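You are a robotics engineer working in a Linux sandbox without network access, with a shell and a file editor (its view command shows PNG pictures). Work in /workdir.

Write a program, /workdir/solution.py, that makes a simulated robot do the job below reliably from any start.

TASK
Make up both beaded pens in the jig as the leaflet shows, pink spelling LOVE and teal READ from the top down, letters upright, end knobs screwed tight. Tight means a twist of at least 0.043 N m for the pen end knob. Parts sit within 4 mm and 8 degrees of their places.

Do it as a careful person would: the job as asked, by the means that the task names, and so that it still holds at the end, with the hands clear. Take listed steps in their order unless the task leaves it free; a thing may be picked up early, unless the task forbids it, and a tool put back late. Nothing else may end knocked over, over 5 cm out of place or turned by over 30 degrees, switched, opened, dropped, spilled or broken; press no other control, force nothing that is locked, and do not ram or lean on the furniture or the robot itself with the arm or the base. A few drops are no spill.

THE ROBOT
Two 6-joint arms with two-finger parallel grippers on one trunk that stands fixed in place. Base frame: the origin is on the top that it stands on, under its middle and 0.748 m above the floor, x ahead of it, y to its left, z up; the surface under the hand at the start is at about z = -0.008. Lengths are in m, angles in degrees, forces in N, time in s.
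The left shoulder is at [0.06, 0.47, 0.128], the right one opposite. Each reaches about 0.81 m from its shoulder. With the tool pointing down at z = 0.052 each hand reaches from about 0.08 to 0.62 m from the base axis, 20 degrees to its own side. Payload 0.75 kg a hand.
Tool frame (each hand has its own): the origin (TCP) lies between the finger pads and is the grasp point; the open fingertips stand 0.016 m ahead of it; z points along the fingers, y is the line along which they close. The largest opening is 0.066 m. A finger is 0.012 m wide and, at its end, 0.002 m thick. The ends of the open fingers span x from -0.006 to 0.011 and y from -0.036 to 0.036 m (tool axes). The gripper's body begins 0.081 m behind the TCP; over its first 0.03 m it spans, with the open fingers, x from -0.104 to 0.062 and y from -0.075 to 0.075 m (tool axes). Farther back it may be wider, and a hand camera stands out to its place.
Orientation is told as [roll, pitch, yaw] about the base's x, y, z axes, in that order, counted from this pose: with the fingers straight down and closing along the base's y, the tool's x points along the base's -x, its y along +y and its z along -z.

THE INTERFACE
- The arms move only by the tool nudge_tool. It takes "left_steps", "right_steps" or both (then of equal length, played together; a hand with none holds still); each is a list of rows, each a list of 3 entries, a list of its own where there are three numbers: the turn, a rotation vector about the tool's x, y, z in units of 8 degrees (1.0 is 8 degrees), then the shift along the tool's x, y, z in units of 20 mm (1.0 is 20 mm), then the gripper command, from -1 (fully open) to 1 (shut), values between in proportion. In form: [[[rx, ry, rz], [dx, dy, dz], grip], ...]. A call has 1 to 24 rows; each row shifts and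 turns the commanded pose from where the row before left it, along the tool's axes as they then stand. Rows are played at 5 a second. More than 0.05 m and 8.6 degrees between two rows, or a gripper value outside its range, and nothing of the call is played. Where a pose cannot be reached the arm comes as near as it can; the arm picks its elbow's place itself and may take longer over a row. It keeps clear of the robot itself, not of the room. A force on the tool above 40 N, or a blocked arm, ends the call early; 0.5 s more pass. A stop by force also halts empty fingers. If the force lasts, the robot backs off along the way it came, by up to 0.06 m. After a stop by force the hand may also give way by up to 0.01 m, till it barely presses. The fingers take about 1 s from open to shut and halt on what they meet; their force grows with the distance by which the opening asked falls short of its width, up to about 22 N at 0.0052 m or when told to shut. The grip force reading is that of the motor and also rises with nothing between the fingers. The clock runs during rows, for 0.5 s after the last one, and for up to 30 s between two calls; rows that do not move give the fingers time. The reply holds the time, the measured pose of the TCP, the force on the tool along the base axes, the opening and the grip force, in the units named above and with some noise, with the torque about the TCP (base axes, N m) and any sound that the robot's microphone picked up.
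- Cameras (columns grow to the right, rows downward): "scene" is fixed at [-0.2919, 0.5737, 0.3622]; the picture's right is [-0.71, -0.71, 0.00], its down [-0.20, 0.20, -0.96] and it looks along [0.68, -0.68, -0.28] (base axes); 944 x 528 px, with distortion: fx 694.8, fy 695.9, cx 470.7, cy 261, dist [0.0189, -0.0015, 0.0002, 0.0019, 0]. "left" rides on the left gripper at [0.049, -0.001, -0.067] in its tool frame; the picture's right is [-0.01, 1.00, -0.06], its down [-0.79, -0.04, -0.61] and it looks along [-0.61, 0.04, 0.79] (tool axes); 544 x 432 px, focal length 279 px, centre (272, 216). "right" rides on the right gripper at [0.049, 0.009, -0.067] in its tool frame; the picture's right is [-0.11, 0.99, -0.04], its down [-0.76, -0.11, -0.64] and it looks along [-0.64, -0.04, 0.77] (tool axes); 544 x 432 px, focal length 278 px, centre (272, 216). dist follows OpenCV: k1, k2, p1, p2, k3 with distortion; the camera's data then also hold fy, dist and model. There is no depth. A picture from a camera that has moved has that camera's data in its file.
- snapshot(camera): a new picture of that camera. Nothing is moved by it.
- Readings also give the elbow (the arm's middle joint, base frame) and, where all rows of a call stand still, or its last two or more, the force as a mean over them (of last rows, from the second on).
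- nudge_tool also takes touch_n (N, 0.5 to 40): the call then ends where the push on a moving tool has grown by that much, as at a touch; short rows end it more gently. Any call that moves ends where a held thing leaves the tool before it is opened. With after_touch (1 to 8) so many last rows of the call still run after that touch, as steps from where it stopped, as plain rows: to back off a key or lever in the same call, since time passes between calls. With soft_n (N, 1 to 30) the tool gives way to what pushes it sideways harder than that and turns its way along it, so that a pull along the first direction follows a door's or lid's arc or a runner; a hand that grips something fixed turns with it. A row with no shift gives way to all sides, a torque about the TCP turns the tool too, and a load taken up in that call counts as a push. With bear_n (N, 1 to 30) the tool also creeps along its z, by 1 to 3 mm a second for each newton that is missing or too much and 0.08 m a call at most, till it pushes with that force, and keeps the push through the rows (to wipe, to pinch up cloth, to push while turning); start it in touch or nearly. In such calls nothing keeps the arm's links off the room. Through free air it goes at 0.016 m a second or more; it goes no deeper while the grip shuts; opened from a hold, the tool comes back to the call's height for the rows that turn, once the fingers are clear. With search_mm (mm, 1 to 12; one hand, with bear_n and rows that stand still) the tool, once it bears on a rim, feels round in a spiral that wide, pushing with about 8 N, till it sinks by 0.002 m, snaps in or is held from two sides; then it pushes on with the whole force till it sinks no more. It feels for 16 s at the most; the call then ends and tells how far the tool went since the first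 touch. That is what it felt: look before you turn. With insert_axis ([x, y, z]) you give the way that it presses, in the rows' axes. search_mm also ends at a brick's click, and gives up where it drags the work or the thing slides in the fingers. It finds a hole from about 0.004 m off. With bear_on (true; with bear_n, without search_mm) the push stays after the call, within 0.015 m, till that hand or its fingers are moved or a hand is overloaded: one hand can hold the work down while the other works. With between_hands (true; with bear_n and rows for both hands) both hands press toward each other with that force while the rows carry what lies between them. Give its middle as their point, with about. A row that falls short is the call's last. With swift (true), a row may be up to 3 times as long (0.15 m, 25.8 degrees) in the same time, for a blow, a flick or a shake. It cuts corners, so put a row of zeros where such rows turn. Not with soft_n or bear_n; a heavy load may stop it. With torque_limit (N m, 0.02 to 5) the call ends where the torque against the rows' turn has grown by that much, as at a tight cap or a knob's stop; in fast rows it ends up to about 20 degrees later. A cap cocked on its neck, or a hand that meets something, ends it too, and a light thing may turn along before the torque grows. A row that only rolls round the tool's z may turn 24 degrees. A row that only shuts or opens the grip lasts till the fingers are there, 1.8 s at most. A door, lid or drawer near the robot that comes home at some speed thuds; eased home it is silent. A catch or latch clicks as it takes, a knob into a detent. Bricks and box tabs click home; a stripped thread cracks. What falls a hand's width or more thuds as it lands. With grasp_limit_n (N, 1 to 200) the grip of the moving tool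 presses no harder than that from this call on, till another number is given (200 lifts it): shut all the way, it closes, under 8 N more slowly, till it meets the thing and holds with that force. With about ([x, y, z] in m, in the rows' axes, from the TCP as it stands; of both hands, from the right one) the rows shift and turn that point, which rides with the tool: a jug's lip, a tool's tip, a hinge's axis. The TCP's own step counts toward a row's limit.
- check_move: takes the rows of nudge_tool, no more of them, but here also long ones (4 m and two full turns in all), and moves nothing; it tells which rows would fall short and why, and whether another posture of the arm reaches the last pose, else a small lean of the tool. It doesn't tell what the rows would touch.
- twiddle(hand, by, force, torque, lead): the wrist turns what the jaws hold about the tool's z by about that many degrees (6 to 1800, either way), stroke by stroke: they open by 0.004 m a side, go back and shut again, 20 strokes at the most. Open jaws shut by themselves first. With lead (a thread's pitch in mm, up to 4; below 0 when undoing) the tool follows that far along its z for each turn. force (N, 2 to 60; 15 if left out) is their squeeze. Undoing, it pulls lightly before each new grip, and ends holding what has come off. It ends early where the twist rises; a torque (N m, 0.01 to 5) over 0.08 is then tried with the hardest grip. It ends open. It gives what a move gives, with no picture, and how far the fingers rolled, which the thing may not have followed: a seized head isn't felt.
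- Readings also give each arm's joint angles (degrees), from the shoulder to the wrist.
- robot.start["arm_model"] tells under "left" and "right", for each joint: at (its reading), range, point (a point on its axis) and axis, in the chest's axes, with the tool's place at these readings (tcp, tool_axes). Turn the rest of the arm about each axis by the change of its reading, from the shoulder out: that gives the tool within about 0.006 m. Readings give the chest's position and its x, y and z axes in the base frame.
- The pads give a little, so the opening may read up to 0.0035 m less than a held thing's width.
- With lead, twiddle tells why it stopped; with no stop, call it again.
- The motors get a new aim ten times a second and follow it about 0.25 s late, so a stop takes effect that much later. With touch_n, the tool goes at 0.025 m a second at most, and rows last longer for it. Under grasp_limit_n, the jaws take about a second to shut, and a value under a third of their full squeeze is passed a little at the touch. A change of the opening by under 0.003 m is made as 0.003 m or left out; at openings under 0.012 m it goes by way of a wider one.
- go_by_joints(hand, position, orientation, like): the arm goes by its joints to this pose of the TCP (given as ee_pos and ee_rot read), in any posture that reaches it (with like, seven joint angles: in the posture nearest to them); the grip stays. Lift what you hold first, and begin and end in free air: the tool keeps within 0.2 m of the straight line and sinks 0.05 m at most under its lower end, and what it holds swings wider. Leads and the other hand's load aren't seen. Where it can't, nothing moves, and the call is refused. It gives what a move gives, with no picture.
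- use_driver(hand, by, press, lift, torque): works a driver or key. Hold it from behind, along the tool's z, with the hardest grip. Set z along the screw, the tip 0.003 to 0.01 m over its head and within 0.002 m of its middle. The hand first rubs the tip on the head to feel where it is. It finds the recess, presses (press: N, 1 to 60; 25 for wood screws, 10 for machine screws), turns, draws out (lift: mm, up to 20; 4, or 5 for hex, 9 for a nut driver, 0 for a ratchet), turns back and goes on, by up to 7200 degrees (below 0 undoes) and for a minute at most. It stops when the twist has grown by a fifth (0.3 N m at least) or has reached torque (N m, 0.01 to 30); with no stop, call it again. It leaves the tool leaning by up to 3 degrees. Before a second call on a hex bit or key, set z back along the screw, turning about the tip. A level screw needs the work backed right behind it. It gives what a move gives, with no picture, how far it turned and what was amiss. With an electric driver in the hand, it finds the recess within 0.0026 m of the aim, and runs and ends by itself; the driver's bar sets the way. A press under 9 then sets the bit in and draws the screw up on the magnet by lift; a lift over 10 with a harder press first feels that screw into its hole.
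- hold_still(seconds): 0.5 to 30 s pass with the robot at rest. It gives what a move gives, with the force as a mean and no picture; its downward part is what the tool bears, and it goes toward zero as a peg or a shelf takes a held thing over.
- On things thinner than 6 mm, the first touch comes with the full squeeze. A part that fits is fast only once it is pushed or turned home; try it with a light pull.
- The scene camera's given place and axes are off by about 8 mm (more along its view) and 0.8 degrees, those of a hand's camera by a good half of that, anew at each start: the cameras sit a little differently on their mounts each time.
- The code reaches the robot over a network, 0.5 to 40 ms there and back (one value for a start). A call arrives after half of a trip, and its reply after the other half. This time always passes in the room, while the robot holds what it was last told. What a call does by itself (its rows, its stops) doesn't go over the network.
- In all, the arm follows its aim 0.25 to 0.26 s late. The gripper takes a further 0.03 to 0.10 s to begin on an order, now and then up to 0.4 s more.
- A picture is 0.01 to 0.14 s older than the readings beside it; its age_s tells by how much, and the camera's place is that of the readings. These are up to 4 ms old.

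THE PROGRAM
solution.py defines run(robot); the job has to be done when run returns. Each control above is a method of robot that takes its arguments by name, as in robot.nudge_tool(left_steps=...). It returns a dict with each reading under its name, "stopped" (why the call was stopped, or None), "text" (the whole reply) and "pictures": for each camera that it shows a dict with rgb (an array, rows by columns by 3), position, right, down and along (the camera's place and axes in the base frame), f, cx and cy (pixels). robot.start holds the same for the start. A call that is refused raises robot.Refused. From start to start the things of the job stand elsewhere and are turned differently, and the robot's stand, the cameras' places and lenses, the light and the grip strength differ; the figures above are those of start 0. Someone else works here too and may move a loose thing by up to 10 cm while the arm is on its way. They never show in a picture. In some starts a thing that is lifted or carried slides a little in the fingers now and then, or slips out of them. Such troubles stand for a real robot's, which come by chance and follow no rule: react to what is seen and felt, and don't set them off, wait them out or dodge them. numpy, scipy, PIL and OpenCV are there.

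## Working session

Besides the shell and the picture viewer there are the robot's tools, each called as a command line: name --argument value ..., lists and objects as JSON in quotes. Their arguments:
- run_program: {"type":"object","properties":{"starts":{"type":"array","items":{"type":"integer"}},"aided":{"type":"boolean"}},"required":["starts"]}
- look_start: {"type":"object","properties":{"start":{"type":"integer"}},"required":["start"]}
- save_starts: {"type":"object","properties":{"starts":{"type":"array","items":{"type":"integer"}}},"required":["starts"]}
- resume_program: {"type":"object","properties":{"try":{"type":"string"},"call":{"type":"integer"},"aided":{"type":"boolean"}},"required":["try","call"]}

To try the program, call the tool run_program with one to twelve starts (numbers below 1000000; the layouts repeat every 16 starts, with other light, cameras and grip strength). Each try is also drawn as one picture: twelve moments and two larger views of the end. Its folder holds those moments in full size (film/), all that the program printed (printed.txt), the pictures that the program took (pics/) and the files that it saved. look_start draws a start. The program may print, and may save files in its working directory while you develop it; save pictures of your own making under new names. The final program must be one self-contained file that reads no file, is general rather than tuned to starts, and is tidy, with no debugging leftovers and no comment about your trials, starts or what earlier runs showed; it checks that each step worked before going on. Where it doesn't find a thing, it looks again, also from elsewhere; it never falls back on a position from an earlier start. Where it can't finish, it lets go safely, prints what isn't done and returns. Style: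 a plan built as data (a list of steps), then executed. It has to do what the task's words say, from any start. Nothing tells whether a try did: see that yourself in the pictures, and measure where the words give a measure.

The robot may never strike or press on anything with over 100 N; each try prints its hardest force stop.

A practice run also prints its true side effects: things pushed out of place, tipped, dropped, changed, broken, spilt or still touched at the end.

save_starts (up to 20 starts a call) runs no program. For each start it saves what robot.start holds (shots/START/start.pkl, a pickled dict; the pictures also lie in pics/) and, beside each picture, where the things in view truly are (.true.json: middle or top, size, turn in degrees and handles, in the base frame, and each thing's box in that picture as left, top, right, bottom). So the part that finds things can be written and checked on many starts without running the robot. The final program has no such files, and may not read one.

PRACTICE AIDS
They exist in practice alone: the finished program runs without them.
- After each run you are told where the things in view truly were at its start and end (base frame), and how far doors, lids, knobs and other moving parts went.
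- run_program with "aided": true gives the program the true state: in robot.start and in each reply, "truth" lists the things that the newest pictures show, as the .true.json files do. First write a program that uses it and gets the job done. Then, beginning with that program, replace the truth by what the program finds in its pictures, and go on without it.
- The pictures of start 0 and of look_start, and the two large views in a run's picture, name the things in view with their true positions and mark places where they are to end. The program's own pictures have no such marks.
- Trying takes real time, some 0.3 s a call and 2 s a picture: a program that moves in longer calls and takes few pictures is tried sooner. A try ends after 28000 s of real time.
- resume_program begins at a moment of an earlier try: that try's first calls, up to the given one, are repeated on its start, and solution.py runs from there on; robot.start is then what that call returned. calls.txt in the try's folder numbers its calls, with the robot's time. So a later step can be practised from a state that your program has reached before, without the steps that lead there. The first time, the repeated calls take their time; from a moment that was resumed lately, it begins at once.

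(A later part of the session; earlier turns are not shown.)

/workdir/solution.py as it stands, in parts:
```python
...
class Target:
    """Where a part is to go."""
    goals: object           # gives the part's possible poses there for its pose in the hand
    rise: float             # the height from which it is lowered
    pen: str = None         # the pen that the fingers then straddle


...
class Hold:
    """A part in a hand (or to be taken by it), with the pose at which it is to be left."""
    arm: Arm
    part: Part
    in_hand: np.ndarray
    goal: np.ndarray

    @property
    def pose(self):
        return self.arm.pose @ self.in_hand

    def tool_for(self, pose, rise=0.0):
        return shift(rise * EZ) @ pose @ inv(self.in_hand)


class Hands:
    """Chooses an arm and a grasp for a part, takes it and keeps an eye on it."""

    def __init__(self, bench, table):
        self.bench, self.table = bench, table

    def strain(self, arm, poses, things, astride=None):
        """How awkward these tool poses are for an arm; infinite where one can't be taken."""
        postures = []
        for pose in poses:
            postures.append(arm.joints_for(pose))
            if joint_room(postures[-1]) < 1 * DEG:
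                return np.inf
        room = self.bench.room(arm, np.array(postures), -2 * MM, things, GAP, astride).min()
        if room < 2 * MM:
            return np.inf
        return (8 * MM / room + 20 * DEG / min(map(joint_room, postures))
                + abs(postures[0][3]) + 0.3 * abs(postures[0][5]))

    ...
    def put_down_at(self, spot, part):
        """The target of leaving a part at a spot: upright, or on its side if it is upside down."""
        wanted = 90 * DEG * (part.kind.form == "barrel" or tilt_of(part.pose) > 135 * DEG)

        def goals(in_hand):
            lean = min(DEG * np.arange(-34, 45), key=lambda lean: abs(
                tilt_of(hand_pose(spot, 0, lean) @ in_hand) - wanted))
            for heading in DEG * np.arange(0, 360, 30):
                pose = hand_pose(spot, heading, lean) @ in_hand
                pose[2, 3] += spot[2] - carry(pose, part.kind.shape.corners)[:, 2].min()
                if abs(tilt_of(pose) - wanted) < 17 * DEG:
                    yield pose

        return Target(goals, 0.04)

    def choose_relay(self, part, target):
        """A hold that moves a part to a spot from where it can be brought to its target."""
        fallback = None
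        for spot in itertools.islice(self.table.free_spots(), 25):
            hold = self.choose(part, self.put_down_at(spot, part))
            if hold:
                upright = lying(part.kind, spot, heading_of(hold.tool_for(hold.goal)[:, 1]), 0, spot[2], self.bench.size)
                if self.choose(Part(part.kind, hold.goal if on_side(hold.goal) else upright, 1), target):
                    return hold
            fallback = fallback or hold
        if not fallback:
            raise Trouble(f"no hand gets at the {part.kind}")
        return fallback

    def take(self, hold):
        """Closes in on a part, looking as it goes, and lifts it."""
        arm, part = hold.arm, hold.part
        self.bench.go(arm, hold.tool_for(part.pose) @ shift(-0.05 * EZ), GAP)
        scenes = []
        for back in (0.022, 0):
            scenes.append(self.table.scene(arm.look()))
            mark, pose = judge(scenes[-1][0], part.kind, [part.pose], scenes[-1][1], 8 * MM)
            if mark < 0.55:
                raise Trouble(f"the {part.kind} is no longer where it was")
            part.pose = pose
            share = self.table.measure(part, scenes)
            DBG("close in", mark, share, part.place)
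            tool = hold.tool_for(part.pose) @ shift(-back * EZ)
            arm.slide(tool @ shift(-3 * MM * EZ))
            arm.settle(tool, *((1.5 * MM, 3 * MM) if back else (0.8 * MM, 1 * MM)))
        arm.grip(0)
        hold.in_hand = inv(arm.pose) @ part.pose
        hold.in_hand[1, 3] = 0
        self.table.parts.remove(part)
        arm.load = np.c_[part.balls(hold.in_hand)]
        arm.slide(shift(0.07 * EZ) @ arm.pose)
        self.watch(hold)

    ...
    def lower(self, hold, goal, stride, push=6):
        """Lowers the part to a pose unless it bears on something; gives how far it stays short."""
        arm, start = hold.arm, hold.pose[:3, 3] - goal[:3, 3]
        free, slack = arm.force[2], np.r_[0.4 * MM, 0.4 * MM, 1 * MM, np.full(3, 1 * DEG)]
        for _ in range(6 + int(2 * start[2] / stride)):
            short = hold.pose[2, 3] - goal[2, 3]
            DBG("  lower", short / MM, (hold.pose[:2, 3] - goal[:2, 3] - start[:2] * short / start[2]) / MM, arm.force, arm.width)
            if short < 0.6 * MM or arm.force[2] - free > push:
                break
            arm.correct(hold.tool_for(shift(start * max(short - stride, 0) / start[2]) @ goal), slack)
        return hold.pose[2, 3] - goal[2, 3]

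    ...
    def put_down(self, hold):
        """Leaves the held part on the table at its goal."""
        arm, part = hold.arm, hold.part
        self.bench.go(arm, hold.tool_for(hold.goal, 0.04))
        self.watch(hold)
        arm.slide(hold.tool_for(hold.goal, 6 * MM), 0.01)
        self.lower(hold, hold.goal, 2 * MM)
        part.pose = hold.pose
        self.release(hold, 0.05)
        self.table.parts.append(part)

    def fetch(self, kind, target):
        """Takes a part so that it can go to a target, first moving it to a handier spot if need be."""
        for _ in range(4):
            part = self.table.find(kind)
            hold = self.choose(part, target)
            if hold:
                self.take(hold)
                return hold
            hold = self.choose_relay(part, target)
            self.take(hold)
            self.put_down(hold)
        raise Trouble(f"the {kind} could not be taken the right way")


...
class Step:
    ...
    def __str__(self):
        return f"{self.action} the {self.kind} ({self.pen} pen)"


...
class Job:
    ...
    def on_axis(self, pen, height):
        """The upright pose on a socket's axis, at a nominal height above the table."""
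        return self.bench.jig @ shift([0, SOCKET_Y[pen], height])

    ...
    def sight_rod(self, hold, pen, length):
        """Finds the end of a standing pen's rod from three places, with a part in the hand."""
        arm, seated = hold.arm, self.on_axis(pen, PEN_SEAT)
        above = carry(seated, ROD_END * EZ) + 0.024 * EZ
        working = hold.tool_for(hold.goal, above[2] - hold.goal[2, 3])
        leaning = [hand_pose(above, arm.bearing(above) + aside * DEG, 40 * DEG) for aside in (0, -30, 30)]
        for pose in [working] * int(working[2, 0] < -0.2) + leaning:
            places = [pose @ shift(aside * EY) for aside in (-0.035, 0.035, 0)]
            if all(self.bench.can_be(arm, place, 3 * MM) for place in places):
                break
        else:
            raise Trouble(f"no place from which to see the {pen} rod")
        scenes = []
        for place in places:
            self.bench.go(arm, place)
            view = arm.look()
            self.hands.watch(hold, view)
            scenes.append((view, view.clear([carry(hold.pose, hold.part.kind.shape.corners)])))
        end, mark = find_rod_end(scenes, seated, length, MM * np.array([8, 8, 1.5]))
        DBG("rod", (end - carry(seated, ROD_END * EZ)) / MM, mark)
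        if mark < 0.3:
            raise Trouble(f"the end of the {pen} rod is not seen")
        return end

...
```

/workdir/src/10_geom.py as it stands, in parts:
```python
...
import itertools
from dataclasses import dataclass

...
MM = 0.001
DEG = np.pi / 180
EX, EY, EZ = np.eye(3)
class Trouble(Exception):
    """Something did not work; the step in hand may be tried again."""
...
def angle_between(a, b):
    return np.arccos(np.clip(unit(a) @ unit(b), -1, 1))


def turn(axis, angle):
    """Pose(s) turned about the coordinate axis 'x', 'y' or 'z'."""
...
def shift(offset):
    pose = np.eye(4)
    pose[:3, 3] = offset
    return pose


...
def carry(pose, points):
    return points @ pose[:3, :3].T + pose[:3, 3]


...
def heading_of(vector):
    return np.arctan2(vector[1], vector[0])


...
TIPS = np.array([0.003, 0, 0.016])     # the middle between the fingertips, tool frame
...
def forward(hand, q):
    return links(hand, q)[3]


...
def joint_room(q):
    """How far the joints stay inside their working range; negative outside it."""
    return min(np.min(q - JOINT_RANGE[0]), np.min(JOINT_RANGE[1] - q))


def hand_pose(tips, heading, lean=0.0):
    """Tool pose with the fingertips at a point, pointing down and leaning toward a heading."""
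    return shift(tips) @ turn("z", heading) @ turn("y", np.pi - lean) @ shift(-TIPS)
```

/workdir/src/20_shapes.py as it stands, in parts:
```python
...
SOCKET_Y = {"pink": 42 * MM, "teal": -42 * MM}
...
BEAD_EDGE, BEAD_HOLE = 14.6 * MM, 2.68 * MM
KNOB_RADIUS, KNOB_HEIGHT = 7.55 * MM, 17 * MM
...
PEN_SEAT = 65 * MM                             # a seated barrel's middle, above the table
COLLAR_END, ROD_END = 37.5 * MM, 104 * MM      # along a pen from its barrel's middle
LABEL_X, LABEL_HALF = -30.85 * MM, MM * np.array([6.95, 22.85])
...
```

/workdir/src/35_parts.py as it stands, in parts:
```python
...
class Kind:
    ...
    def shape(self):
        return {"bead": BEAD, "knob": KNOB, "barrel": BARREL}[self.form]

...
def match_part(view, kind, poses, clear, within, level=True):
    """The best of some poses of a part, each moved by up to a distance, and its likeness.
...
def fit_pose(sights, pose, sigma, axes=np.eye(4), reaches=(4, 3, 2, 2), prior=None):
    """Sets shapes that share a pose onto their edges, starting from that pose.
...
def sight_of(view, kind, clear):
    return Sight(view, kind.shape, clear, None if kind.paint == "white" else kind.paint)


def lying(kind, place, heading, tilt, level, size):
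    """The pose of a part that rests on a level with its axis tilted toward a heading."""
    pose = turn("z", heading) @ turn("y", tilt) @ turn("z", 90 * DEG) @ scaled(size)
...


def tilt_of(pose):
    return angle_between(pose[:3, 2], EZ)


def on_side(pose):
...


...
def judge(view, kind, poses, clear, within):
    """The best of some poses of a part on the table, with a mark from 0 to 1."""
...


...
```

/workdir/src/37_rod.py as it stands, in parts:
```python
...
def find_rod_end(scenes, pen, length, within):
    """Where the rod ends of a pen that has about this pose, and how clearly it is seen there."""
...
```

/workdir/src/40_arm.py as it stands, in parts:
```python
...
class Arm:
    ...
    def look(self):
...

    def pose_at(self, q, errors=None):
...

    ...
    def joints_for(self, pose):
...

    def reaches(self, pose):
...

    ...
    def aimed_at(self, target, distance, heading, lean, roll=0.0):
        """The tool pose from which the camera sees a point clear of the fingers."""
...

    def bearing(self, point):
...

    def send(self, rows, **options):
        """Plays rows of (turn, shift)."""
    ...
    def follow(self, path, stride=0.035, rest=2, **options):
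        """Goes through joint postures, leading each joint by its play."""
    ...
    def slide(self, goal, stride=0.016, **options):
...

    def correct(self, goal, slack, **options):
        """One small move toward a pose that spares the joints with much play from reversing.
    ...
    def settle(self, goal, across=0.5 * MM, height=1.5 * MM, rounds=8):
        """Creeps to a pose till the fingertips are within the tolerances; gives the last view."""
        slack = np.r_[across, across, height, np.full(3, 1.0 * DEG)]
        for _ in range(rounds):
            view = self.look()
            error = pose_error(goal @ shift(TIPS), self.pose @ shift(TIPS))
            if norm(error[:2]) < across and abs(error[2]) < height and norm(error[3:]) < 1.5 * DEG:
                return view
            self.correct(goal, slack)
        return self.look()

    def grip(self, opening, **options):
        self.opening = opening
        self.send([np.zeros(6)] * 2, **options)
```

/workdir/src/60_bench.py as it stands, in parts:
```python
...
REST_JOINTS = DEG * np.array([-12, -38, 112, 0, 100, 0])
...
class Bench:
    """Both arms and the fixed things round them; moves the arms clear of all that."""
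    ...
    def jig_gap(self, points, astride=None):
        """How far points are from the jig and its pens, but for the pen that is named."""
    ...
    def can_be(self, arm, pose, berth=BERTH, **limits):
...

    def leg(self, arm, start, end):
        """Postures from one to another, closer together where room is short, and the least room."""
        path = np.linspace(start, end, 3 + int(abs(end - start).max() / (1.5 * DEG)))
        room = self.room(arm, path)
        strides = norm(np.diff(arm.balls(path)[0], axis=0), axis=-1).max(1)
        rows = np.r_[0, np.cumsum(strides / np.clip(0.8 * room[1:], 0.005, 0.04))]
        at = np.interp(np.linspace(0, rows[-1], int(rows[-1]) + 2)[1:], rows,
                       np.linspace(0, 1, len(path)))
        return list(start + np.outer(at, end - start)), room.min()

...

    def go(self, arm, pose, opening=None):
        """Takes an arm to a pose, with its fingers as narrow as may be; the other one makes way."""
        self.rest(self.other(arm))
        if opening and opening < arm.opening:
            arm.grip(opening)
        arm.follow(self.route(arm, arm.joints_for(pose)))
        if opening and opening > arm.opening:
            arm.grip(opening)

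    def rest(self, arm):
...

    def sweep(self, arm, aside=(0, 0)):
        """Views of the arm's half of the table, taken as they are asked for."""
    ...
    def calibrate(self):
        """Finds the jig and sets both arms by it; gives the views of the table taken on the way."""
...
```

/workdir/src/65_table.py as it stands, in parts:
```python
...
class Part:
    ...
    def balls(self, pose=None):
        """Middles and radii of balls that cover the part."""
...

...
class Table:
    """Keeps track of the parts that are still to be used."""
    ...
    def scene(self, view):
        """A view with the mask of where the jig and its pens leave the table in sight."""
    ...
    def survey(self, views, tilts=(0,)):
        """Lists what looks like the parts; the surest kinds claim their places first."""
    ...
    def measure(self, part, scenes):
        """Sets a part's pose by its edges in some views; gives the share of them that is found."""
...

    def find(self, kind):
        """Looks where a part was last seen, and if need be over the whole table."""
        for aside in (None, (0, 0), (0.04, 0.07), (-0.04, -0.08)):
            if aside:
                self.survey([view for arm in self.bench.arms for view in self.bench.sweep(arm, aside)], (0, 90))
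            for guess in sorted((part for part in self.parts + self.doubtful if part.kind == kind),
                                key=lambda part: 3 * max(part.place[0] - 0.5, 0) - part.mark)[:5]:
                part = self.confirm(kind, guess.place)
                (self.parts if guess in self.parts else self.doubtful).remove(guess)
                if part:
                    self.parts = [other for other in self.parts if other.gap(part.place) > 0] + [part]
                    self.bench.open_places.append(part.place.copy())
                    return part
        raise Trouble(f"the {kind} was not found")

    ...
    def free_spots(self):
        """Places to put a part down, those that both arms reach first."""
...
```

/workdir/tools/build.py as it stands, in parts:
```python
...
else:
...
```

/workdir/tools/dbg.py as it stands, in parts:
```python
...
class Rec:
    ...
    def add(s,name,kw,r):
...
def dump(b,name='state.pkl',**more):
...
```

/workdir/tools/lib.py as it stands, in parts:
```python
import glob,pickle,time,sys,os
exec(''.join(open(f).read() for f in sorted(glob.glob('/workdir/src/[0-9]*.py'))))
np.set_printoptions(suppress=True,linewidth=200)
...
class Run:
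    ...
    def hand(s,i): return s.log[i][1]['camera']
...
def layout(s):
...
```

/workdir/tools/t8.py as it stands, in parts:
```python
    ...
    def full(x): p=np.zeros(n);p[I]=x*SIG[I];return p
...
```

View /workdir/v/a.png

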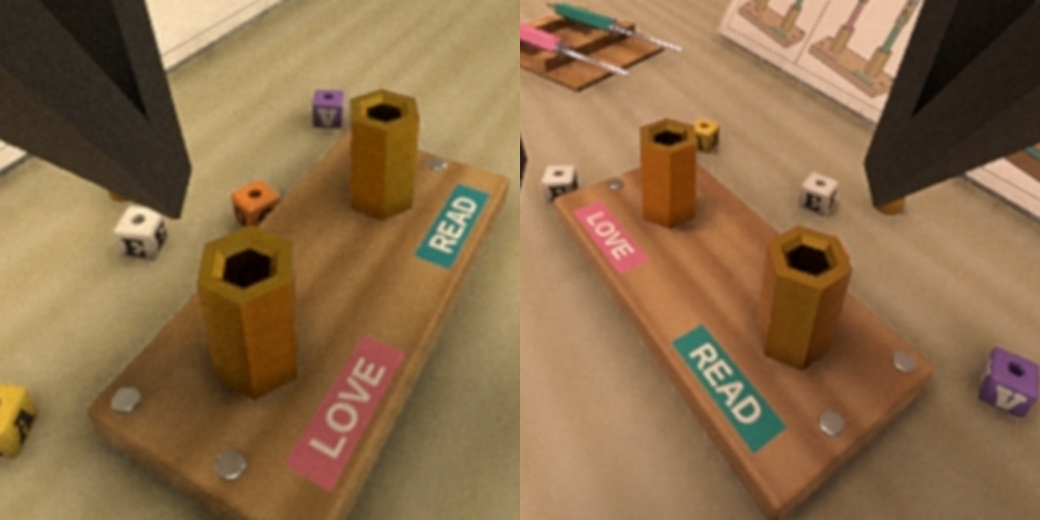

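```bash
cd /workdir && cat > src/70_hands.py <<'EOF'
# ---------------------------------------------------------------- taking and holding

GAP = 0.026            # the opening with which a part is taken and left
LEANS = {"bead": (25, 35, 15, 42, 5, -15, -30), "knob": (15, 25, 5, 35, 42, -15, -30),
         "barrel": (-30, -36, -20, -10, 5)}
# Opening and offset along the pads (mm) of a grasp, from roomy to cramped, and its cost.
PINCHES = ((26, 0, 0), (21, 0, 2), (21, 2.5, 4), (21, -2.5, 4))


def grasps(part):
    """Tool poses that pinch a resting part, each with its opening and its cost."""
    form, size = part.kind.form, norm(part.pose[:3, 2])
    along = heading_of(part.pose[:, 2 if on_side(part.pose) else 0])
    step = 360 if form == "barrel" else 180 if on_side(part.pose) else 90 if form == "bead" else 30
    point = part.place + MM * EZ * {"bead": 0, "knob": -2, "barrel": -1}[form]
    if form == "barrel":
        point += 7 * MM * part.pose[:3, 2]
    for opening, offset, cost in PINCHES:
        for rank, lean in enumerate(LEANS[form]):
            for heading in along + DEG * np.arange(0, 360, step):
                tips = point + offset * MM * turn("z", heading)[:3, 0]
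                yield hand_pose(tips, heading, lean * DEG), opening * MM * size, cost + 0.4 * rank


@dataclass
class Target:
    """Where a part is to go."""
    goals: object           # gives the part's possible poses there for its pose in the hand
    rise: float             # the height from which it is lowered
    pen: str = None         # the pen that the fingers then straddle


@dataclass
class Hold:
    """A part in a hand (or to be taken by it), with the pose at which it is to be left."""
    arm: Arm
    part: Part
    opening: float
    in_hand: np.ndarray
    goal: np.ndarray

    @property
    def pose(self):
        return self.arm.pose @ self.in_hand

    def tool_for(self, pose, rise=0.0):
        return shift(rise * EZ) @ pose @ inv(self.in_hand)


class Hands:
    """Chooses an arm and a grasp for a part, takes it and keeps an eye on it."""

    def __init__(self, bench, table):
        self.bench, self.table, self.hold = bench, table, None

    def strain(self, arm, poses, things, opening=GAP, astride=None):
        """How awkward these tool poses are for an arm; infinite where one can't be taken."""
        postures = []
        for pose in poses:
            postures.append(arm.joints_for(pose))
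            if joint_room(postures[-1]) < 1 * DEG:
                return np.inf
        room = self.bench.room(arm, np.array(postures), -2 * MM, things, opening, astride).min()
        if room < 0.5 * MM:
            return np.inf
        return (8 * MM / room + 20 * DEG / min(map(joint_room, postures))
                + abs(postures[0][3]) + 0.3 * abs(postures[0][5]))

    def easiest_goal(self, arm, in_hand, target, things):
        """The strain and pose of the best way for a part so held to come down on a target."""
        best = (np.inf, None)
        for goal in target.goals(in_hand):
            there = goal @ inv(in_hand)
            poses = [shift(target.rise * EZ) @ there, there, there @ shift(-target.rise * EZ)]
            best = min(best, (self.strain(arm, poses, things, GAP, target.pen), goal),
                       key=lambda choice: choice[0])
        return best

    def choose(self, part, target, limit=np.inf):
        """The easiest hold that brings a part to a target, or None."""
        things, best = self.table.things(but=part), None
        for (tool, opening, cost), arm in itertools.product(grasps(part), self.bench.arms):
            if cost < limit:
                way_in = [tool @ shift(-back * EZ) for back in (0, 0.012, 0.025, 0.05)]
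                cost += self.strain(arm, way_in + [shift(0.012 * EZ) @ tool], things, opening)
            if cost < limit:
                in_hand = inv(tool) @ part.pose
                strain, goal = self.easiest_goal(arm, in_hand, target, things)
                if cost + strain < limit:
                    limit, best = cost + strain, Hold(arm, part, opening, in_hand, goal)
                    DBG; best.cost = limit
        return best

    def put_down_at(self, spot, part):
        """The target of leaving a part at a spot: upright, or on its side if it is upside down."""
        wanted = 90 * DEG * (part.kind.form == "barrel" or tilt_of(part.pose) > 135 * DEG)

        def goals(in_hand):
            lean = min(DEG * np.arange(-34, 45, 2), key=lambda lean: abs(
                tilt_of(hand_pose(spot, 0, lean) @ in_hand) - wanted))
            for heading in DEG * np.arange(0, 360, 30):
                pose = hand_pose(spot, heading, lean) @ in_hand
                pose[2, 3] += spot[2] - carry(pose, part.kind.shape.corners)[:, 2].min()
                if abs(tilt_of(pose) - wanted) < 17 * DEG:
                    yield pose

        return Target(goals, 0.04)

    def can_lift(self, part):
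        return self.choose(part, Target(lambda in_hand: [part.pose], 0.012), 25) is not None

    def choose_relay(self, part, target):
        """A hold that moves a part to a spot from where it can be brought to its target."""
        fallback = None
        for spot in itertools.islice(self.table.free_spots(), 25):
            hold = self.choose(part, self.put_down_at(spot, part))
            if hold:
                heading = heading_of(hold.tool_for(hold.goal)[:, 1])
                upright = lying(part.kind, spot, heading, 0, spot[2], self.bench.size)
                if self.choose(Part(part.kind, hold.goal if on_side(hold.goal) else upright, 1), target, 12):
                    return hold
            fallback = fallback or hold
        if not fallback:
            raise Trouble(f"no hand gets at the {part.kind}")
        return fallback

    def take(self, hold):
        """Closes in on a part, looking as it goes, and lifts it."""
        arm, part = hold.arm, hold.part
        DBG("take", part.kind, arm.hand, hold.opening, arm.joints_for(hold.tool_for(part.pose)) / DEG, arm.joints_for(hold.tool_for(hold.goal)) / DEG, hold.cost)
        self.bench.go(arm, hold.tool_for(part.pose) @ shift(-0.05 * EZ), hold.opening)
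        scenes = []
        for back in (0.022, 0):
            scenes.append(self.table.scene(arm.look()))
            mark, pose = judge(scenes[-1][0], part.kind, [part.pose], scenes[-1][1], 8 * MM)
            if mark < 0.55:
                raise Trouble(f"the {part.kind} is no longer where it was")
            part.pose = pose
            share = self.table.measure(part, scenes)
            DBG("  close in", mark, share, part.place)
            tool = hold.tool_for(part.pose) @ shift(-back * EZ)
            arm.slide(tool @ shift(-3 * MM * EZ))
            arm.settle(tool, *((1.5 * MM, 3 * MM) if back else (0.8 * MM, 1 * MM)))
        self.hold = hold
        arm.grip(0, grasp_limit_n=200)
        hold.in_hand = inv(arm.pose) @ part.pose
        hold.in_hand[1, 3] = 0
        self.table.parts.remove(part)
        arm.load = np.c_[part.balls(hold.in_hand)]
        self.feel(hold)
        arm.slide(shift(0.012 * EZ) @ arm.pose, 0.008)
        arm.slide(arm.pose @ shift(-0.045 * EZ))
        self.watch(hold, fresh=True)

    def feel(self, hold):
        if not 9 * MM < hold.arm.width < 18 * MM:
            raise Trouble(f"the {hold.part.kind} is not in the fingers")
        hold.part.pose = hold.pose

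    def watch(self, hold, view=None, fresh=False):
        """Measures how the part sits in the fingers now; tells whether it has slid."""
        self.feel(hold)
        view = view or hold.arm.look()
        kind, clear, before = hold.part.kind, view.clear(), hold.pose
        mark, pose = match_part(view, kind, [before], clear, 6 * MM, level=False)
        pose, fit = fit_pose([sight_of(view, kind, clear)], pose, [1, 0.5, 1, 0.1, 5, 0.1], hold.arm.pose, prior=before)
        slid = norm(pose[:3, 3] - before[:3, 3]) > 0.5 * MM or norm(fit.x[3:]) > 4 * DEG
        DBG("  watch", "SLID" * int(slid), hold.arm.width / MM, mark, fit.share(), hold.in_hand[:3, 3] / MM, hold.arm.pose[:3, :3].T @ (pose - before)[:3, 3] / MM, fit.x[4] / DEG) if slid or fresh else 0
        if slid or fresh:
            hold.in_hand = inv(hold.arm.pose) @ pose
        return slid

    def lower(self, hold, goal, stride, push=6):
        """Lowers the part to a pose unless it bears on something; gives how far it stays short."""
        arm, start = hold.arm, hold.pose[:3, 3] - goal[:3, 3]
        free, slack = arm.force[2], np.r_[0.4 * MM, 0.4 * MM, 1 * MM, np.full(3, 1 * DEG)]
        DBG; trace = []
        for _ in range(6 + int(2 * start[2] / stride)):
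            short = hold.pose[2, 3] - goal[2, 3]
            DBG; trace.append(f"{short / MM:.1f}/{norm(hold.pose[:2, 3] - goal[:2, 3] - start[:2] * short / start[2]) / MM:.1f}/{arm.force[2] - free:.0f}")
            if short < 0.6 * MM or arm.force[2] - free > push:
                break
            arm.correct(hold.tool_for(shift(start * max(short - stride, 0) / start[2]) @ goal), slack)
        DBG("  lower", *trace)
        self.feel(hold)
        return hold.pose[2, 3] - goal[2, 3]

    def let_go(self, hold):
        self.hold, hold.arm.load = None, hold.arm.load[:0]
        hold.arm.grip(GAP)

    def release(self, hold, back):
        self.let_go(hold)
        hold.arm.slide(hold.arm.pose @ shift(-back * EZ), 0.01)

    def put_down(self, hold):
        """Leaves the held part on the table at its goal."""
        self.bench.go(hold.arm, hold.tool_for(hold.goal, 0.04))
        self.watch(hold)
        hold.arm.slide(hold.tool_for(hold.goal, 6 * MM), 0.01)
        self.lower(hold, hold.goal, 2 * MM)
        self.table.parts.append(hold.part)
        self.release(hold, 0.05)

    def relay(self, part, target):
        hold = self.choose_relay(part, target)
        self.take(hold)
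        self.put_down(hold)

    def fetch(self, kind, target):
        """Takes a part so that it can go to a target, first moving it to a handier spot if need be."""
        for _ in range(4):
            part = self.table.find(kind, lambda part: self.choose(part, target) is None)
            hold = self.choose(part, target)
            if hold:
                self.take(hold)
                return hold
            self.relay(part, target)
        raise Trouble(f"the {kind} could not be taken the right way")

    def recover(self):
        """Frees the working arm and lays down what it holds, or notes where that has fallen."""
        hold = self.hold
        if hold and not 9 * MM < hold.arm.width < 18 * MM:
            self.let_go(hold)
            hold.part.pose = lying(hold.part.kind, hold.pose[:3, 3], 0, 0, self.bench.level, self.bench.size)
            self.table.doubtful.append(hold.part)
        for arm in self.bench.arms:
            self.bench.back_off(arm)
        if self.hold:
            for spot in self.table.free_spots():
                _, goal = self.easiest_goal(hold.arm, hold.in_hand, self.put_down_at(spot, hold.part), self.table.things())
                if goal is not None:
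                    hold.goal = goal
                    return self.put_down(hold)
            raise Trouble(f"there is no room to lay the {hold.part.kind} down")


EOF
cat > src/80_job.py <<'EOF'
# ---------------------------------------------------------------- the steps of the job

@dataclass(frozen=True)
class Step:
    action: str
    kind: Kind
    pen: str
    height: float           # of the part's middle above the table when it is in place, nominal

    def __str__(self):
        return f"{self.action} the {self.kind} ({self.pen} pen)"


WORDS = {"pink": [("red", "L"), ("orange", "O"), ("purple", "V"), ("white", "E")],
         "teal": [("blue", "R"), ("white", "E"), ("yellow", "A"), ("green", "D")]}
STACK = PEN_SEAT + COLLAR_END
BARRELS = [Step("seat", Kind("barrel", pen), pen, PEN_SEAT) for pen in WORDS]
BEADS = [Step("thread", Kind("bead", *WORDS[pen][3 - row]), pen, STACK + (row + 0.5) * BEAD_EDGE)
         for row in range(4) for pen in WORDS]
KNOBS = [Step("screw", Kind("knob", "gold"), pen, STACK + 4 * BEAD_EDGE + KNOB_HEIGHT / 2)
         for pen in WORDS]
PLAN = [replace(step, action="free") for step in BEADS + KNOBS] + BARRELS + BEADS + KNOBS

TIGHT = 0.043          # N m
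ATTEMPTS = 6


class Job:
    """Carries out the steps; each action raises Trouble unless its result has been checked."""

    def __init__(self, robot):
        self.bench = Bench(robot)
        self.table = Table(self.bench, [step.kind for step in BARRELS + BEADS + KNOBS])
        self.hands = Hands(self.bench, self.table)
        self.placed = set()

    def prepare(self):
        self.table.survey(self.bench.calibrate())

    def carry_out(self, step):
        for _ in range(ATTEMPTS):
            try:
                self.hands.recover()
                return getattr(self, step.action)(step)
            except Trouble as trouble:
                print(f"{step}: {trouble}")
                DBG("TROUBLE", step, trouble)
        raise Trouble(f"could not {step}")

    def on_axis(self, pen, height):
        """The upright pose on a socket's axis, at a nominal height above the table."""
        return self.bench.jig @ shift([0, SOCKET_Y[pen], height])

    def target(self, step):
        turns, rise = {"barrel": (6, 0.06), "bead": (4, PEN_SEAT + ROD_END - step.height + 0.024),
                       "knob": (12, 0.025)}[step.kind.form]
        goals = self.on_axis(step.pen, step.height) @ turn("z", np.arange(turns) * 2 * np.pi / turns)
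        return Target(lambda in_hand: goals, rise, step.pen)

    def free(self, step):
        """Moves a part out of a place where no hand would get at it once the pens stand."""
        def boxed_in(part):
            tops, self.bench.tops = self.bench.tops, dict.fromkeys(SOCKET_Y, PEN_TOP)
            self.bench.open_places.append(part.place.copy())
            stuck = not self.hands.can_lift(part)
            self.bench.tops = tops
            self.bench.open_places.pop()
            return stuck

        if any(part.kind == step.kind and self.bench.jig_gap(part.place) < 0.08 for part in self.table.parts):
            part = self.table.find(step.kind, lambda part: self.bench.jig_gap(part.place) - boxed_in(part))
            if boxed_in(part):
                self.hands.relay(part, self.target(step))

    def seat(self, step):
        hands = self.hands
        if step not in self.placed:
            hold = hands.fetch(step.kind, self.target(step))
            self.bench.go(hold.arm, hold.tool_for(hold.goal, 0.06))
            for rise in (0.05, 0.03):
                hands.watch(hold)
                hold.arm.slide(hold.tool_for(hold.goal, rise), 0.008)
                hold.arm.settle(hold.tool_for(hold.goal, rise), 1 * MM)
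            if hands.lower(hold, shift(5 * MM * EZ) @ hold.goal, 5 * MM) > 12 * MM:
                raise Trouble("it does not go into its socket")
            self.placed.add(step)
            self.bench.tops[step.pen] = PEN_TOP
            hands.release(hold, 0.06)
        self.check(step)

    def sight_rod(self, hold, pen, length):
        """Finds the end of a standing pen's rod from three places, with a part in the hand."""
        arm, seated = hold.arm, self.on_axis(pen, PEN_SEAT)
        above = carry(seated, ROD_END * EZ) + 0.028 * EZ
        working = hold.tool_for(hold.goal, above[2] - hold.goal[2, 3])
        leaning = [hand_pose(above, arm.bearing(above) + aside * DEG, 40 * DEG) for aside in (0, -30, 30)]
        for pose in [working] * int(working[2, 0] < -0.2) + leaning:
            places = [pose @ shift(aside * EY) for aside in (-0.035, 0.035, 0)]
            if all(self.bench.can_be(arm, place, 1 * MM) for place in places):
                break
        else:
            raise Trouble(f"no place from which to see the {pen} rod")
        scenes = []
        for place in places:
            self.bench.go(arm, place)
            view = arm.look()
            self.hands.watch(hold, view)
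            scenes.append((view, view.clear([carry(hold.pose, hold.part.kind.shape.corners)])))
        end, mark = find_rod_end(scenes, seated, length, MM * np.array([8, 8, 1.5]))
        DBG("  rod", (end - carry(seated, ROD_END * EZ)) / MM, mark)
        if mark < 0.3:
            raise Trouble(f"the end of the {pen} rod is not seen")
        return end

    def put_on_rod(self, hold, step, depth):
        """Lowers a held part over the end of a rod, by so much or till it bears there."""
        hands, arm = self.hands, hold.arm
        foot = -step.kind.shape.corners[:, 2].min()
        for _ in range(4):
            end = self.sight_rod(hold, step.pen, min(PEN_SEAT + ROD_END - step.height + foot - 4 * MM, 0.025))
            touching = shift(end + self.bench.size * foot * EZ - hold.goal[:3, 3]) @ hold.goal
            self.bench.go(arm, hold.tool_for(touching, 18 * MM))
            hands.watch(hold)
            arm.slide(hold.tool_for(touching, 6 * MM), 0.008)
            for _ in range(3):
                if not hands.watch(hold, arm.settle(hold.tool_for(touching, 2.5 * MM), 0.4 * MM, 1 * MM)):
                    break
            sunk = depth - hands.lower(hold, shift(-depth * EZ) @ touching, 2 * MM, 5)
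            if not hands.watch(hold) and sunk > 0.4 * depth:
                return
            DBG("  MISSED", sunk / MM)
            arm.slide(shift(0.02 * EZ) @ arm.pose, 0.008)
        raise Trouble("it does not go onto the rod")

    def thread(self, step):
        if step not in self.placed:
            target = self.target(step)
            hold = self.hands.fetch(step.kind, target)
            self.put_on_rod(hold, step, 7 * MM)
            self.placed.add(step)
            self.hands.lower(hold, shift(1 * MM * EZ) @ hold.goal, 6 * MM)
            self.hands.release(hold, target.rise)
        self.check(step)

    def stroke(self, arm, tool, step):
        """The postures in which an arm turns a tool pose clockwise about a pen, as far as it can."""
        axis = shift(self.on_axis(step.pen, 0)[:3, 3])
        halves = []
        for way in (1, -1):
            halves.append([arm.joints_for(tool)])
            for angle in way * DEG * np.arange(7, 360, 7):
                q = arm.joints_for(axis @ turn("z", angle) @ inv(axis) @ tool)
                if (joint_room(q) < 4 * DEG or abs(q - halves[-1][-1]).max() > 30 * DEG
                        or self.bench.room(arm, q, opening=GAP, astride=step.pen) < 8 * MM):
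                    break
                halves[-1].append(q)
        return halves[0][::-1], halves[1][1:]

    def screw(self, step):
        """Turns the knob till the fingers, whose squeeze is limited, slip on it at enough twist."""
        if step not in self.placed:
            hold = self.hands.fetch(step.kind, self.target(step))
            self.put_on_rod(hold, step, 6 * MM)
            self.placed.add(step)
            hold.arm.follow(self.stroke(hold.arm, hold.arm.pose, step)[1][:24], 0.008)
            self.hands.release(hold, 0.03)
        self.check(step)
        tips = self.on_axis(step.pen, step.height - 1.5 * MM)[:3, 3]
        ways = [(arm, lean, sum(self.stroke(arm, hand_pose(tips, arm.bearing(tips), lean * DEG), step), []))
                for arm in self.bench.arms for lean in (0, 8, 15, 22)]
        arm, lean, path = max(ways, key=lambda way: len(way[2]) - 0.2 * way[1])
        DBG("  strokes", arm.hand, lean, len(path))
        start, squeeze = arm.pose_at(path[0]), 16
        self.bench.go(arm, arm.pose_at(path[len(path) // 2]) @ shift(-0.025 * EZ), GAP)
        arm.slide(arm.pose_at(path[len(path) // 2]), 0.008)
        idle, done, at = arm.twist(25), 0, len(path) // 2
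        while done < 3600:
            arm.follow(path[at::-1])
            arm.settle(start, 1 * MM, 1 * MM)
            arm.grip(0, grasp_limit_n=squeeze)
            at = 0
            for stretch in np.array_split(path[1:], 1 + len(path) // 20):
                arm.follow(stretch)
                at, done = at + len(stretch), done + 7 * len(stretch)
                twist = arm.twist(4) - idle
                if twist > 0.03:
                    twist = arm.twist(25) - idle
                DBG("  turned", done, twist, arm.width / MM, arm.force, (carry(arm.pose, TIPS) - tips) / MM)
                if twist > 0.03:
                    break
            arm.grip(GAP)
            if twist > 1.4 * TIGHT:
                arm.follow(path[at:len(path) // 2:-1 if at > len(path) // 2 else 1])
                return arm.slide(arm.pose @ shift(-0.025 * EZ), 0.01)
            squeeze = min(squeeze + 2 * (twist > 0.03), 24)
        raise Trouble("it does not get tight")

    def check(self, step):
        """Looks whether a step's part is in its place; if not, it is to be fetched again."""
        pose = self.on_axis(step.pen, step.height)
        arm = max(self.bench.arms, key=lambda arm: abs(arm.q - REST_JOINTS).max())
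        marks = []
        for lean, aside in ((35, 0), (45, 30), (45, -30), (25, 0)):
            outlook = arm.aimed_at(pose[:3, 3], 0.16, arm.bearing(pose[:3, 3]) + aside * DEG, lean * DEG)
            if self.bench.can_be(arm, outlook, 8 * MM, opening=0.05):
                self.bench.go(arm, outlook, 0.05)
                view = arm.look()
                marks.append(match_part(view, step.kind, pose @ turn("z", DEG * np.arange(0, 90, 15)), view.clear(), 5 * MM, False))
                DBG("  check", marks[-1][0], (marks[-1][1] - pose)[:3, 3] / MM)
                if marks[-1][0] > 0.5:
                    return
        self.placed.remove(step)
        raise Trouble("it is not seen in its place")

    def withdraw(self):
        self.hands.recover()
        for arm in self.bench.arms:
            self.bench.rest(arm)


def run(robot):
    job, to_do = Job(robot), list(PLAN)
    try:
        job.prepare()
        while to_do:
            DBG("STEP", len(PLAN) - len(to_do), to_do[0]); save_job(job, len(PLAN) - len(to_do))
            job.carry_out(to_do[0])
            to_do.pop(0)
    except Trouble as trouble:
        print(f"Giving up: {trouble}.")
    job.withdraw()
    for step in to_do:
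        print(f"Not done: {step}")
EOF
python - <<'EOF'
import re
def sub(p,a,b):
    p='/workdir/src/'+p;s=open(p).read();assert s.count(a)==1,(p,a,s.count(a));open(p,'w').write(s.replace(a,b))
sub('10_geom.py','from dataclasses import dataclass','from dataclasses import dataclass, replace')
sub('20_shapes.py','COLLAR_END, ROD_END =','PEN_TOP = 178 * MM                             # a finished pen\'s top, above the table\nCOLLAR_END, ROD_END =')
sub('40_arm.py','''        for _ in range(rounds):
            view = self.look()
''','''        for _ in range(rounds):
            if self.force[2] > 18:
                raise Trouble(f"the {self.hand} hand bears on something")
            view = self.look()
''')
sub('40_arm.py','''        self.send([np.zeros(6)] * 2, **options)
''','''        self.send([np.zeros(6)] * 2, **options)

    def twist(self, count):
        """The torque against a clockwise roll of the tool, as the mean of some readings."""
        torques = [self.robot.hold_still(seconds=0.5)[f"{self.hand}_wrist_torque"]
                   for _ in range(count)]
        return -np.mean(torques, 0) @ forward(self.hand, self.q)[:3, 2]
''')
s=open('/workdir/src/60_bench.py').read()
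a=s.index('    def leg(self');b=s.index('    def go(self')
s=s[:a]+'''    def leg(self, arm, start, end, ends):
        """Postures from one to another, closer together where room is short, and the room to spare.

        Less room is asked for near the two postures at the ends of the whole way.
        """
        path = np.linspace(start, end, 3 + int(abs(end - start).max() / (1.5 * DEG)))
        room = self.room(arm, path)
        apart = norm((forward(arm.hand, path)[:, None] - forward(arm.hand, ends))[..., :3, 3], axis=-1)
        needed = np.minimum(self.room(arm, ends) - 2 * MM + 0.08 * apart, 8 * MM).min(1)
        strides = norm(np.diff(arm.balls(path)[0], axis=0), axis=-1).max(1)
        rows = np.r_[0, np.cumsum(strides / np.clip(0.8 * room[1:], 0.005, 0.04))]
        at = np.interp(np.linspace(0, rows[-1], int(rows[-1]) + 2)[1:], rows,
                       np.linspace(0, 1, len(path)))
        return list(start + np.outer(at, end - start)), (room - needed).min()

    def route(self, arm, goal):
        """The quickest of some ways to a posture that come no nearer to things than they must."""
        def ways_out(q):
            pose = arm.pose_at(q)
            raised = [q - DEG * np.array([0, up, -up / 2, 0, 0, 0]) for up in (8, 18, 32)]
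            raised += [arm.joints_for(shift(up * EZ) @ pose @ shift(-back * EZ))
                       for up, back in ((0.05, 0), (0.13, 0), (0, 0.06), (0.08, 0.08))]
            return [q] + [high for high in raised if joint_room(high) > min(joint_room(q), 0) - 3 * DEG]

        ends = np.array([arm.q, goal])
        firsts = [(q, self.leg(arm, arm.q, q, ends)) for q in ways_out(arm.q)]
        lasts = [(q, self.leg(arm, q, goal, ends)) for q in ways_out(goal)]
        for over in ([], [np.r_[q[0], REST_JOINTS[1:3], q[3:]] for q in ends]):
            ways = []
            for (out, first), (back, last) in itertools.product(firsts, lasts):
                if min(first[1], last[1]) > 0:
                    stops = [out, *over, back]
                    legs = [first, *(self.leg(arm, a, b, ends) for a, b in zip(stops, stops[1:])), last]
                    if min(spare for _, spare in legs) > 0:
                        ways.append([q for path, _ in legs for q in path])
            if ways:
                return min(ways, key=len)
        raise Trouble(f"no clear way for the {arm.hand} arm")

    def back_off(self, arm):
        """Raises an arm that is close to something, leaning its tool where the reach ends."""
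        for _ in range(8):
            if self.room(arm, arm.q) > 2 * MM:
                return
            higher = shift(0.015 * EZ) @ arm.pose
            arm.follow([arm.joints_for(higher) if arm.reaches(higher) else arm.q - 1.5 * DEG * np.eye(6)[1]], 0.008)

'''+s[b:]
open('/workdir/src/60_bench.py','w').write(s)
sub('65_table.py','''    def find(self, kind):
        """Looks where a part was last seen, and if need be over the whole table."""''','''    def find(self, kind, order):
        """Looks where a part was last seen, and if need be over the whole table.

        Of like parts, that with the lowest order(part) is looked at first.
        """''')
sub('65_table.py','''            for guess in sorted((part for part in self.parts + self.doubtful if part.kind == kind),
                                key=lambda part: 3 * max(part.place[0] - 0.5, 0) - part.mark)[:5]:
''','''            for guess in (sorted((part for part in self.parts if part.kind == kind), key=order)
                          + [part for part in self.doubtful if part.kind == kind][:4]):
''')
sub('70_hands.py','self.table.doubtful.append(hold.part)','self.table.doubtful.insert(0, hold.part)')
EOF
cat >> tools/dbg.py <<'EOF'
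def save_job(job,n):
    b,tb=job.bench,job.table
    dump(b,f's{n}.pkl',parts=[(p.kind.__dict__,p.pose,p.mark) for p in tb.parts],doubtful=[(p.kind.__dict__,p.pose,p.mark) for p in tb.doubtful],tops=b.tops,open_places=b.open_places,kinds=[k.__dict__ for k in tb.kinds])
def restore_job(robot,d,n):
    st=pickle.load(open(f'/workdir/runs/{d}/s{n}.pkl','rb'));job=Job(robot);b,tb=job.bench,job.table
    for a,v in zip(b.arms,st['arms']):
        a.__dict__.update({k:x for k,x in v.items() if k not in('q','width')})
    b.jig,b.level,b.size,b.tops,b.open_places=st['jig'],st['level'],st['size'],st['tops'],st['open_places']
    tb.parts=[Part(Kind(**k),p,m) for k,p,m in st['parts']];tb.doubtful=[Part(Kind(**k),p,m) for k,p,m in st['doubtful']];tb.kinds=[Kind(**k) for k in st['kinds']]
    return job
def resume(robot,d,n,stop=99,sweep=False):
    job=restore_job(robot,d,n);b,tb=job.bench,job.table
    if sweep: tb.overview=[tb.scene(v) for a in b.arms for v in b.sweep(a)]
    for i,step in list(enumerate(PLAN))[n:stop]:
        DBG("STEP",i,step);save_job(job,i);job.carry_out(step)
    job.withdraw();return job
EOF
cat > tools/t18.py <<'EOF'
exec(open('/workdir/tools/lib.py').read())
DBG=lambda *a:0
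Table.bare=lambda s,p,sc:True
def desc(h):
    t=h.tool_for(h.part.pose);g=h.tool_for(h.goal);l=lambda t:round(np.arctan2(-t[2,0],-t[2,2])/DEG)
    return f'{h.arm.hand[0].upper()}{l(t)}'+'n'*int(h.opening<.023)+(f'>{round(angle_between(g[:3,2],-EZ)/DEG)}' if abs(abs(l(t))-angle_between(g[:3,2],-EZ)/DEG)>1.6 else '')+(f'[{h.cost:.0f}]' if h.cost>8 else '')
for s in map(int,sys.argv[1:]) if sys.argv[1:] else range(16):
    b,tb=layout(s);J=Job.__new__(Job);J.bench,J.table=b,tb;H=J.hands=Hands(b,tb);out=[];t0=time.time()
    def find(kind,order):
        p=min((p for p in tb.parts if p.kind==kind),key=order);b.open_places.append(p.place.copy());return p
    def relay(part,T):
        try: h=H.choose_relay(part,T);out.append(f'({part.kind.paint[:2]}:{desc(h)})');part.pose=h.goal
        except Trouble: out.append(f'({part.kind.paint[:2]}:XXX)')
    tb.find=find;H.relay=relay
    for st in PLAN:
        if not any(p.kind==st.kind for p in tb.parts): continue
        if st.action=='free': J.free(st);continue
        T=J.target(st);part=find(st.kind,lambda p:H.choose(p,T) is None);h=H.choose(part,T)
        if not h: relay(part,T);h=H.choose(part,T)
        out.append(st.kind.paint[:2]+':'+(desc(h) if h else 'XXXXX'));tb.parts.remove(part);b.tops[st.pen]=PEN_TOP
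        if st.action=='screw' and h:
            tips=J.on_axis(st.pen,st.height-1.5*MM)[:3,3]
            ways=[(arm,lean,sum(J.stroke(arm,hand_pose(tips,arm.bearing(tips),lean*DEG),st),[])) for arm in b.arms for lean in (0,8,15,22)]
            arm,lean,path=max(ways,key=lambda way:len(way[2])-.2*way[1]);out.append(f'<{7*len(J.stroke(h.arm,h.tool_for(h.goal,.004),st)[1])},{arm.hand[0]}{lean},{7*len(path)},{joint_room(arm.joints_for(arm.pose_at(path[len(path)//2])@shift(-.025*EZ)))/DEG:.0f}>')
    print(s,*out,f'{time.time()-t0:.0f}s',flush=True)
EOF
python tools/t18.py 0 1 2 3 4 5 6 7 > /tmp/a.txt 2>&1 & python tools/t18.py 8 9 10 11 12 13 14 15 > /tmp/b.txt 2>&1; wait; cat /tmp/a.txt /tmp/b.txt
```

```text
0 (pu:L5[8]) (ye:R-15) pi:L-30>60 te:L-30>60 wh:R5n[17] gr:R25 pu:L25 ye:R25 or:R15 wh:R25 re:R25 bl:R15 go:L15 <77,l15,175,33> go:L25 <35,r0,329,26> 8s
1 pi:R-30>60 te:R-30>60 wh:R25 gr:R25 pu:R15 ye:R25 or:R25 wh:R15 re:R-15 bl:R25 go:R15 <161,r0,329,35> go:R15 <175,r0,329,35> 6s
2 pi:L-30>60 te:L-30>60 wh:L25 gr:R15 pu:L25 ye:R15 or:R25 wh:R25 re:R15 bl:R25 go:L25 <63,r0,329,7> go:L42 <42,r0,329,27> 5s
3 (re:R25) pi:L-30>60 te:L-30>60 wh:R35 gr:R25 pu:L15 ye:R25 or:R25 wh:R25 re:L15 bl:L25 go:L15 <140,l0,329,21> go:L25 <70,r0,329,10> 7s
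4 (wh:R15) pi:L-30>60 te:L-30>60 wh:R25 gr:R15 pu:R25 ye:R15 or:R5 wh:R25 re:R15 bl:R35 go:R5 <161,r0,329,26> go:L42[12] <14,r0,329,33> 6s
5 (or:R15) pi:L-30>60 te:L-20>70 wh:R25 gr:R25 pu:R25 ye:R25 or:R15 wh:R25 re:R25 bl:R25 go:R15 <140,r0,329,19> go:R15 <175,r0,329,29> 7s
6 pi:L-30>60 te:L-30>60 wh:L25 gr:R25 pu:L15 ye:R25 or:L25[13] wh:R25 re:R25 bl:R25 go:L15 <126,l0,329,17> go:L25 <63,r0,329,0> 7s
7 pi:L-20>70 te:L-30>60 wh:L15 (gr:L15n[25]) gr:R25 pu:R-30 ye:R25 or:L25 wh:R25 re:R25 bl:R25 go:L15 <147,l0,329,23> go:L15 <63,r0,329,-3> 5s
8 (go:L15) pi:L-30>60 te:L-30>60 wh:L15 gr:R25 pu:R-30[12] ye:L15 or:R-30[12] wh:R-15 re:R35 bl:R25 go:L15 <154,l0,329,25> go:L15 <84,l15,175,33> 6s
9 pi:L-30>60 te:L-30>60 wh:R25 gr:R25 pu:L25 ye:R25 or:R25 wh:R25 re:L25 bl:R25 go:L15 <70,r15,175,32> go:L35 <49,r0,329,24> 6s
10 pi:R-30>60 te:R-30>60 wh:R25 gr:R25 pu:R25 ye:R25 or:R5 wh:R5 re:R25 bl:R42 go:R35 <112,r0,329,32> go:R25 <154,r0,329,36> 6s
11 (or:L5n[12]) pi:L-30>60 te:L-10>80 wh:L5 gr:R25 pu:R-15[12] ye:L25 or:L15 wh:L35 re:R25 bl:R25 go:L15 <140,l0,329,23> go:L15 <63,r0,329,14> 9s
12 pi:L-30>60 te:L-30>60 wh:L15 gr:R25 pu:L15 ye:R25 or:R-30[8] wh:L25 (re:R5[9]) re:L25 bl:R25 go:L15 <147,l0,329,24> go:L15 <70,l22,161,42> 6s
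13 (gr:R15) pi:L-30>60 te:L-30>60 wh:R35 gr:R15 pu:R25 ye:R25 or:R25 wh:R15 re:R25 bl:R25 go:L15 <84,l0,329,-13> go:L25 <42,r0,329,21> 5s
14 (bl:R5[9]) pi:L-30>60 te:L-30>60 wh:L35 gr:R15 pu:R25 ye:R25 or:L35 wh:R15 re:R15 bl:R15 go:L42[10] <56,r0,329,24> go:L42 <28,r0,329,32> 8s
15 pi:L-30>60 te:L-20>70 wh:L25 gr:R25 pu:L35 or:R25 wh:R25 re:R25 bl:R25 go:L15 <105,l0,329,7> go:L25 <49,r0,329,7> 4s
```

```bash
cd /workdir && python tools/build.py
```

```text
(no output)
```

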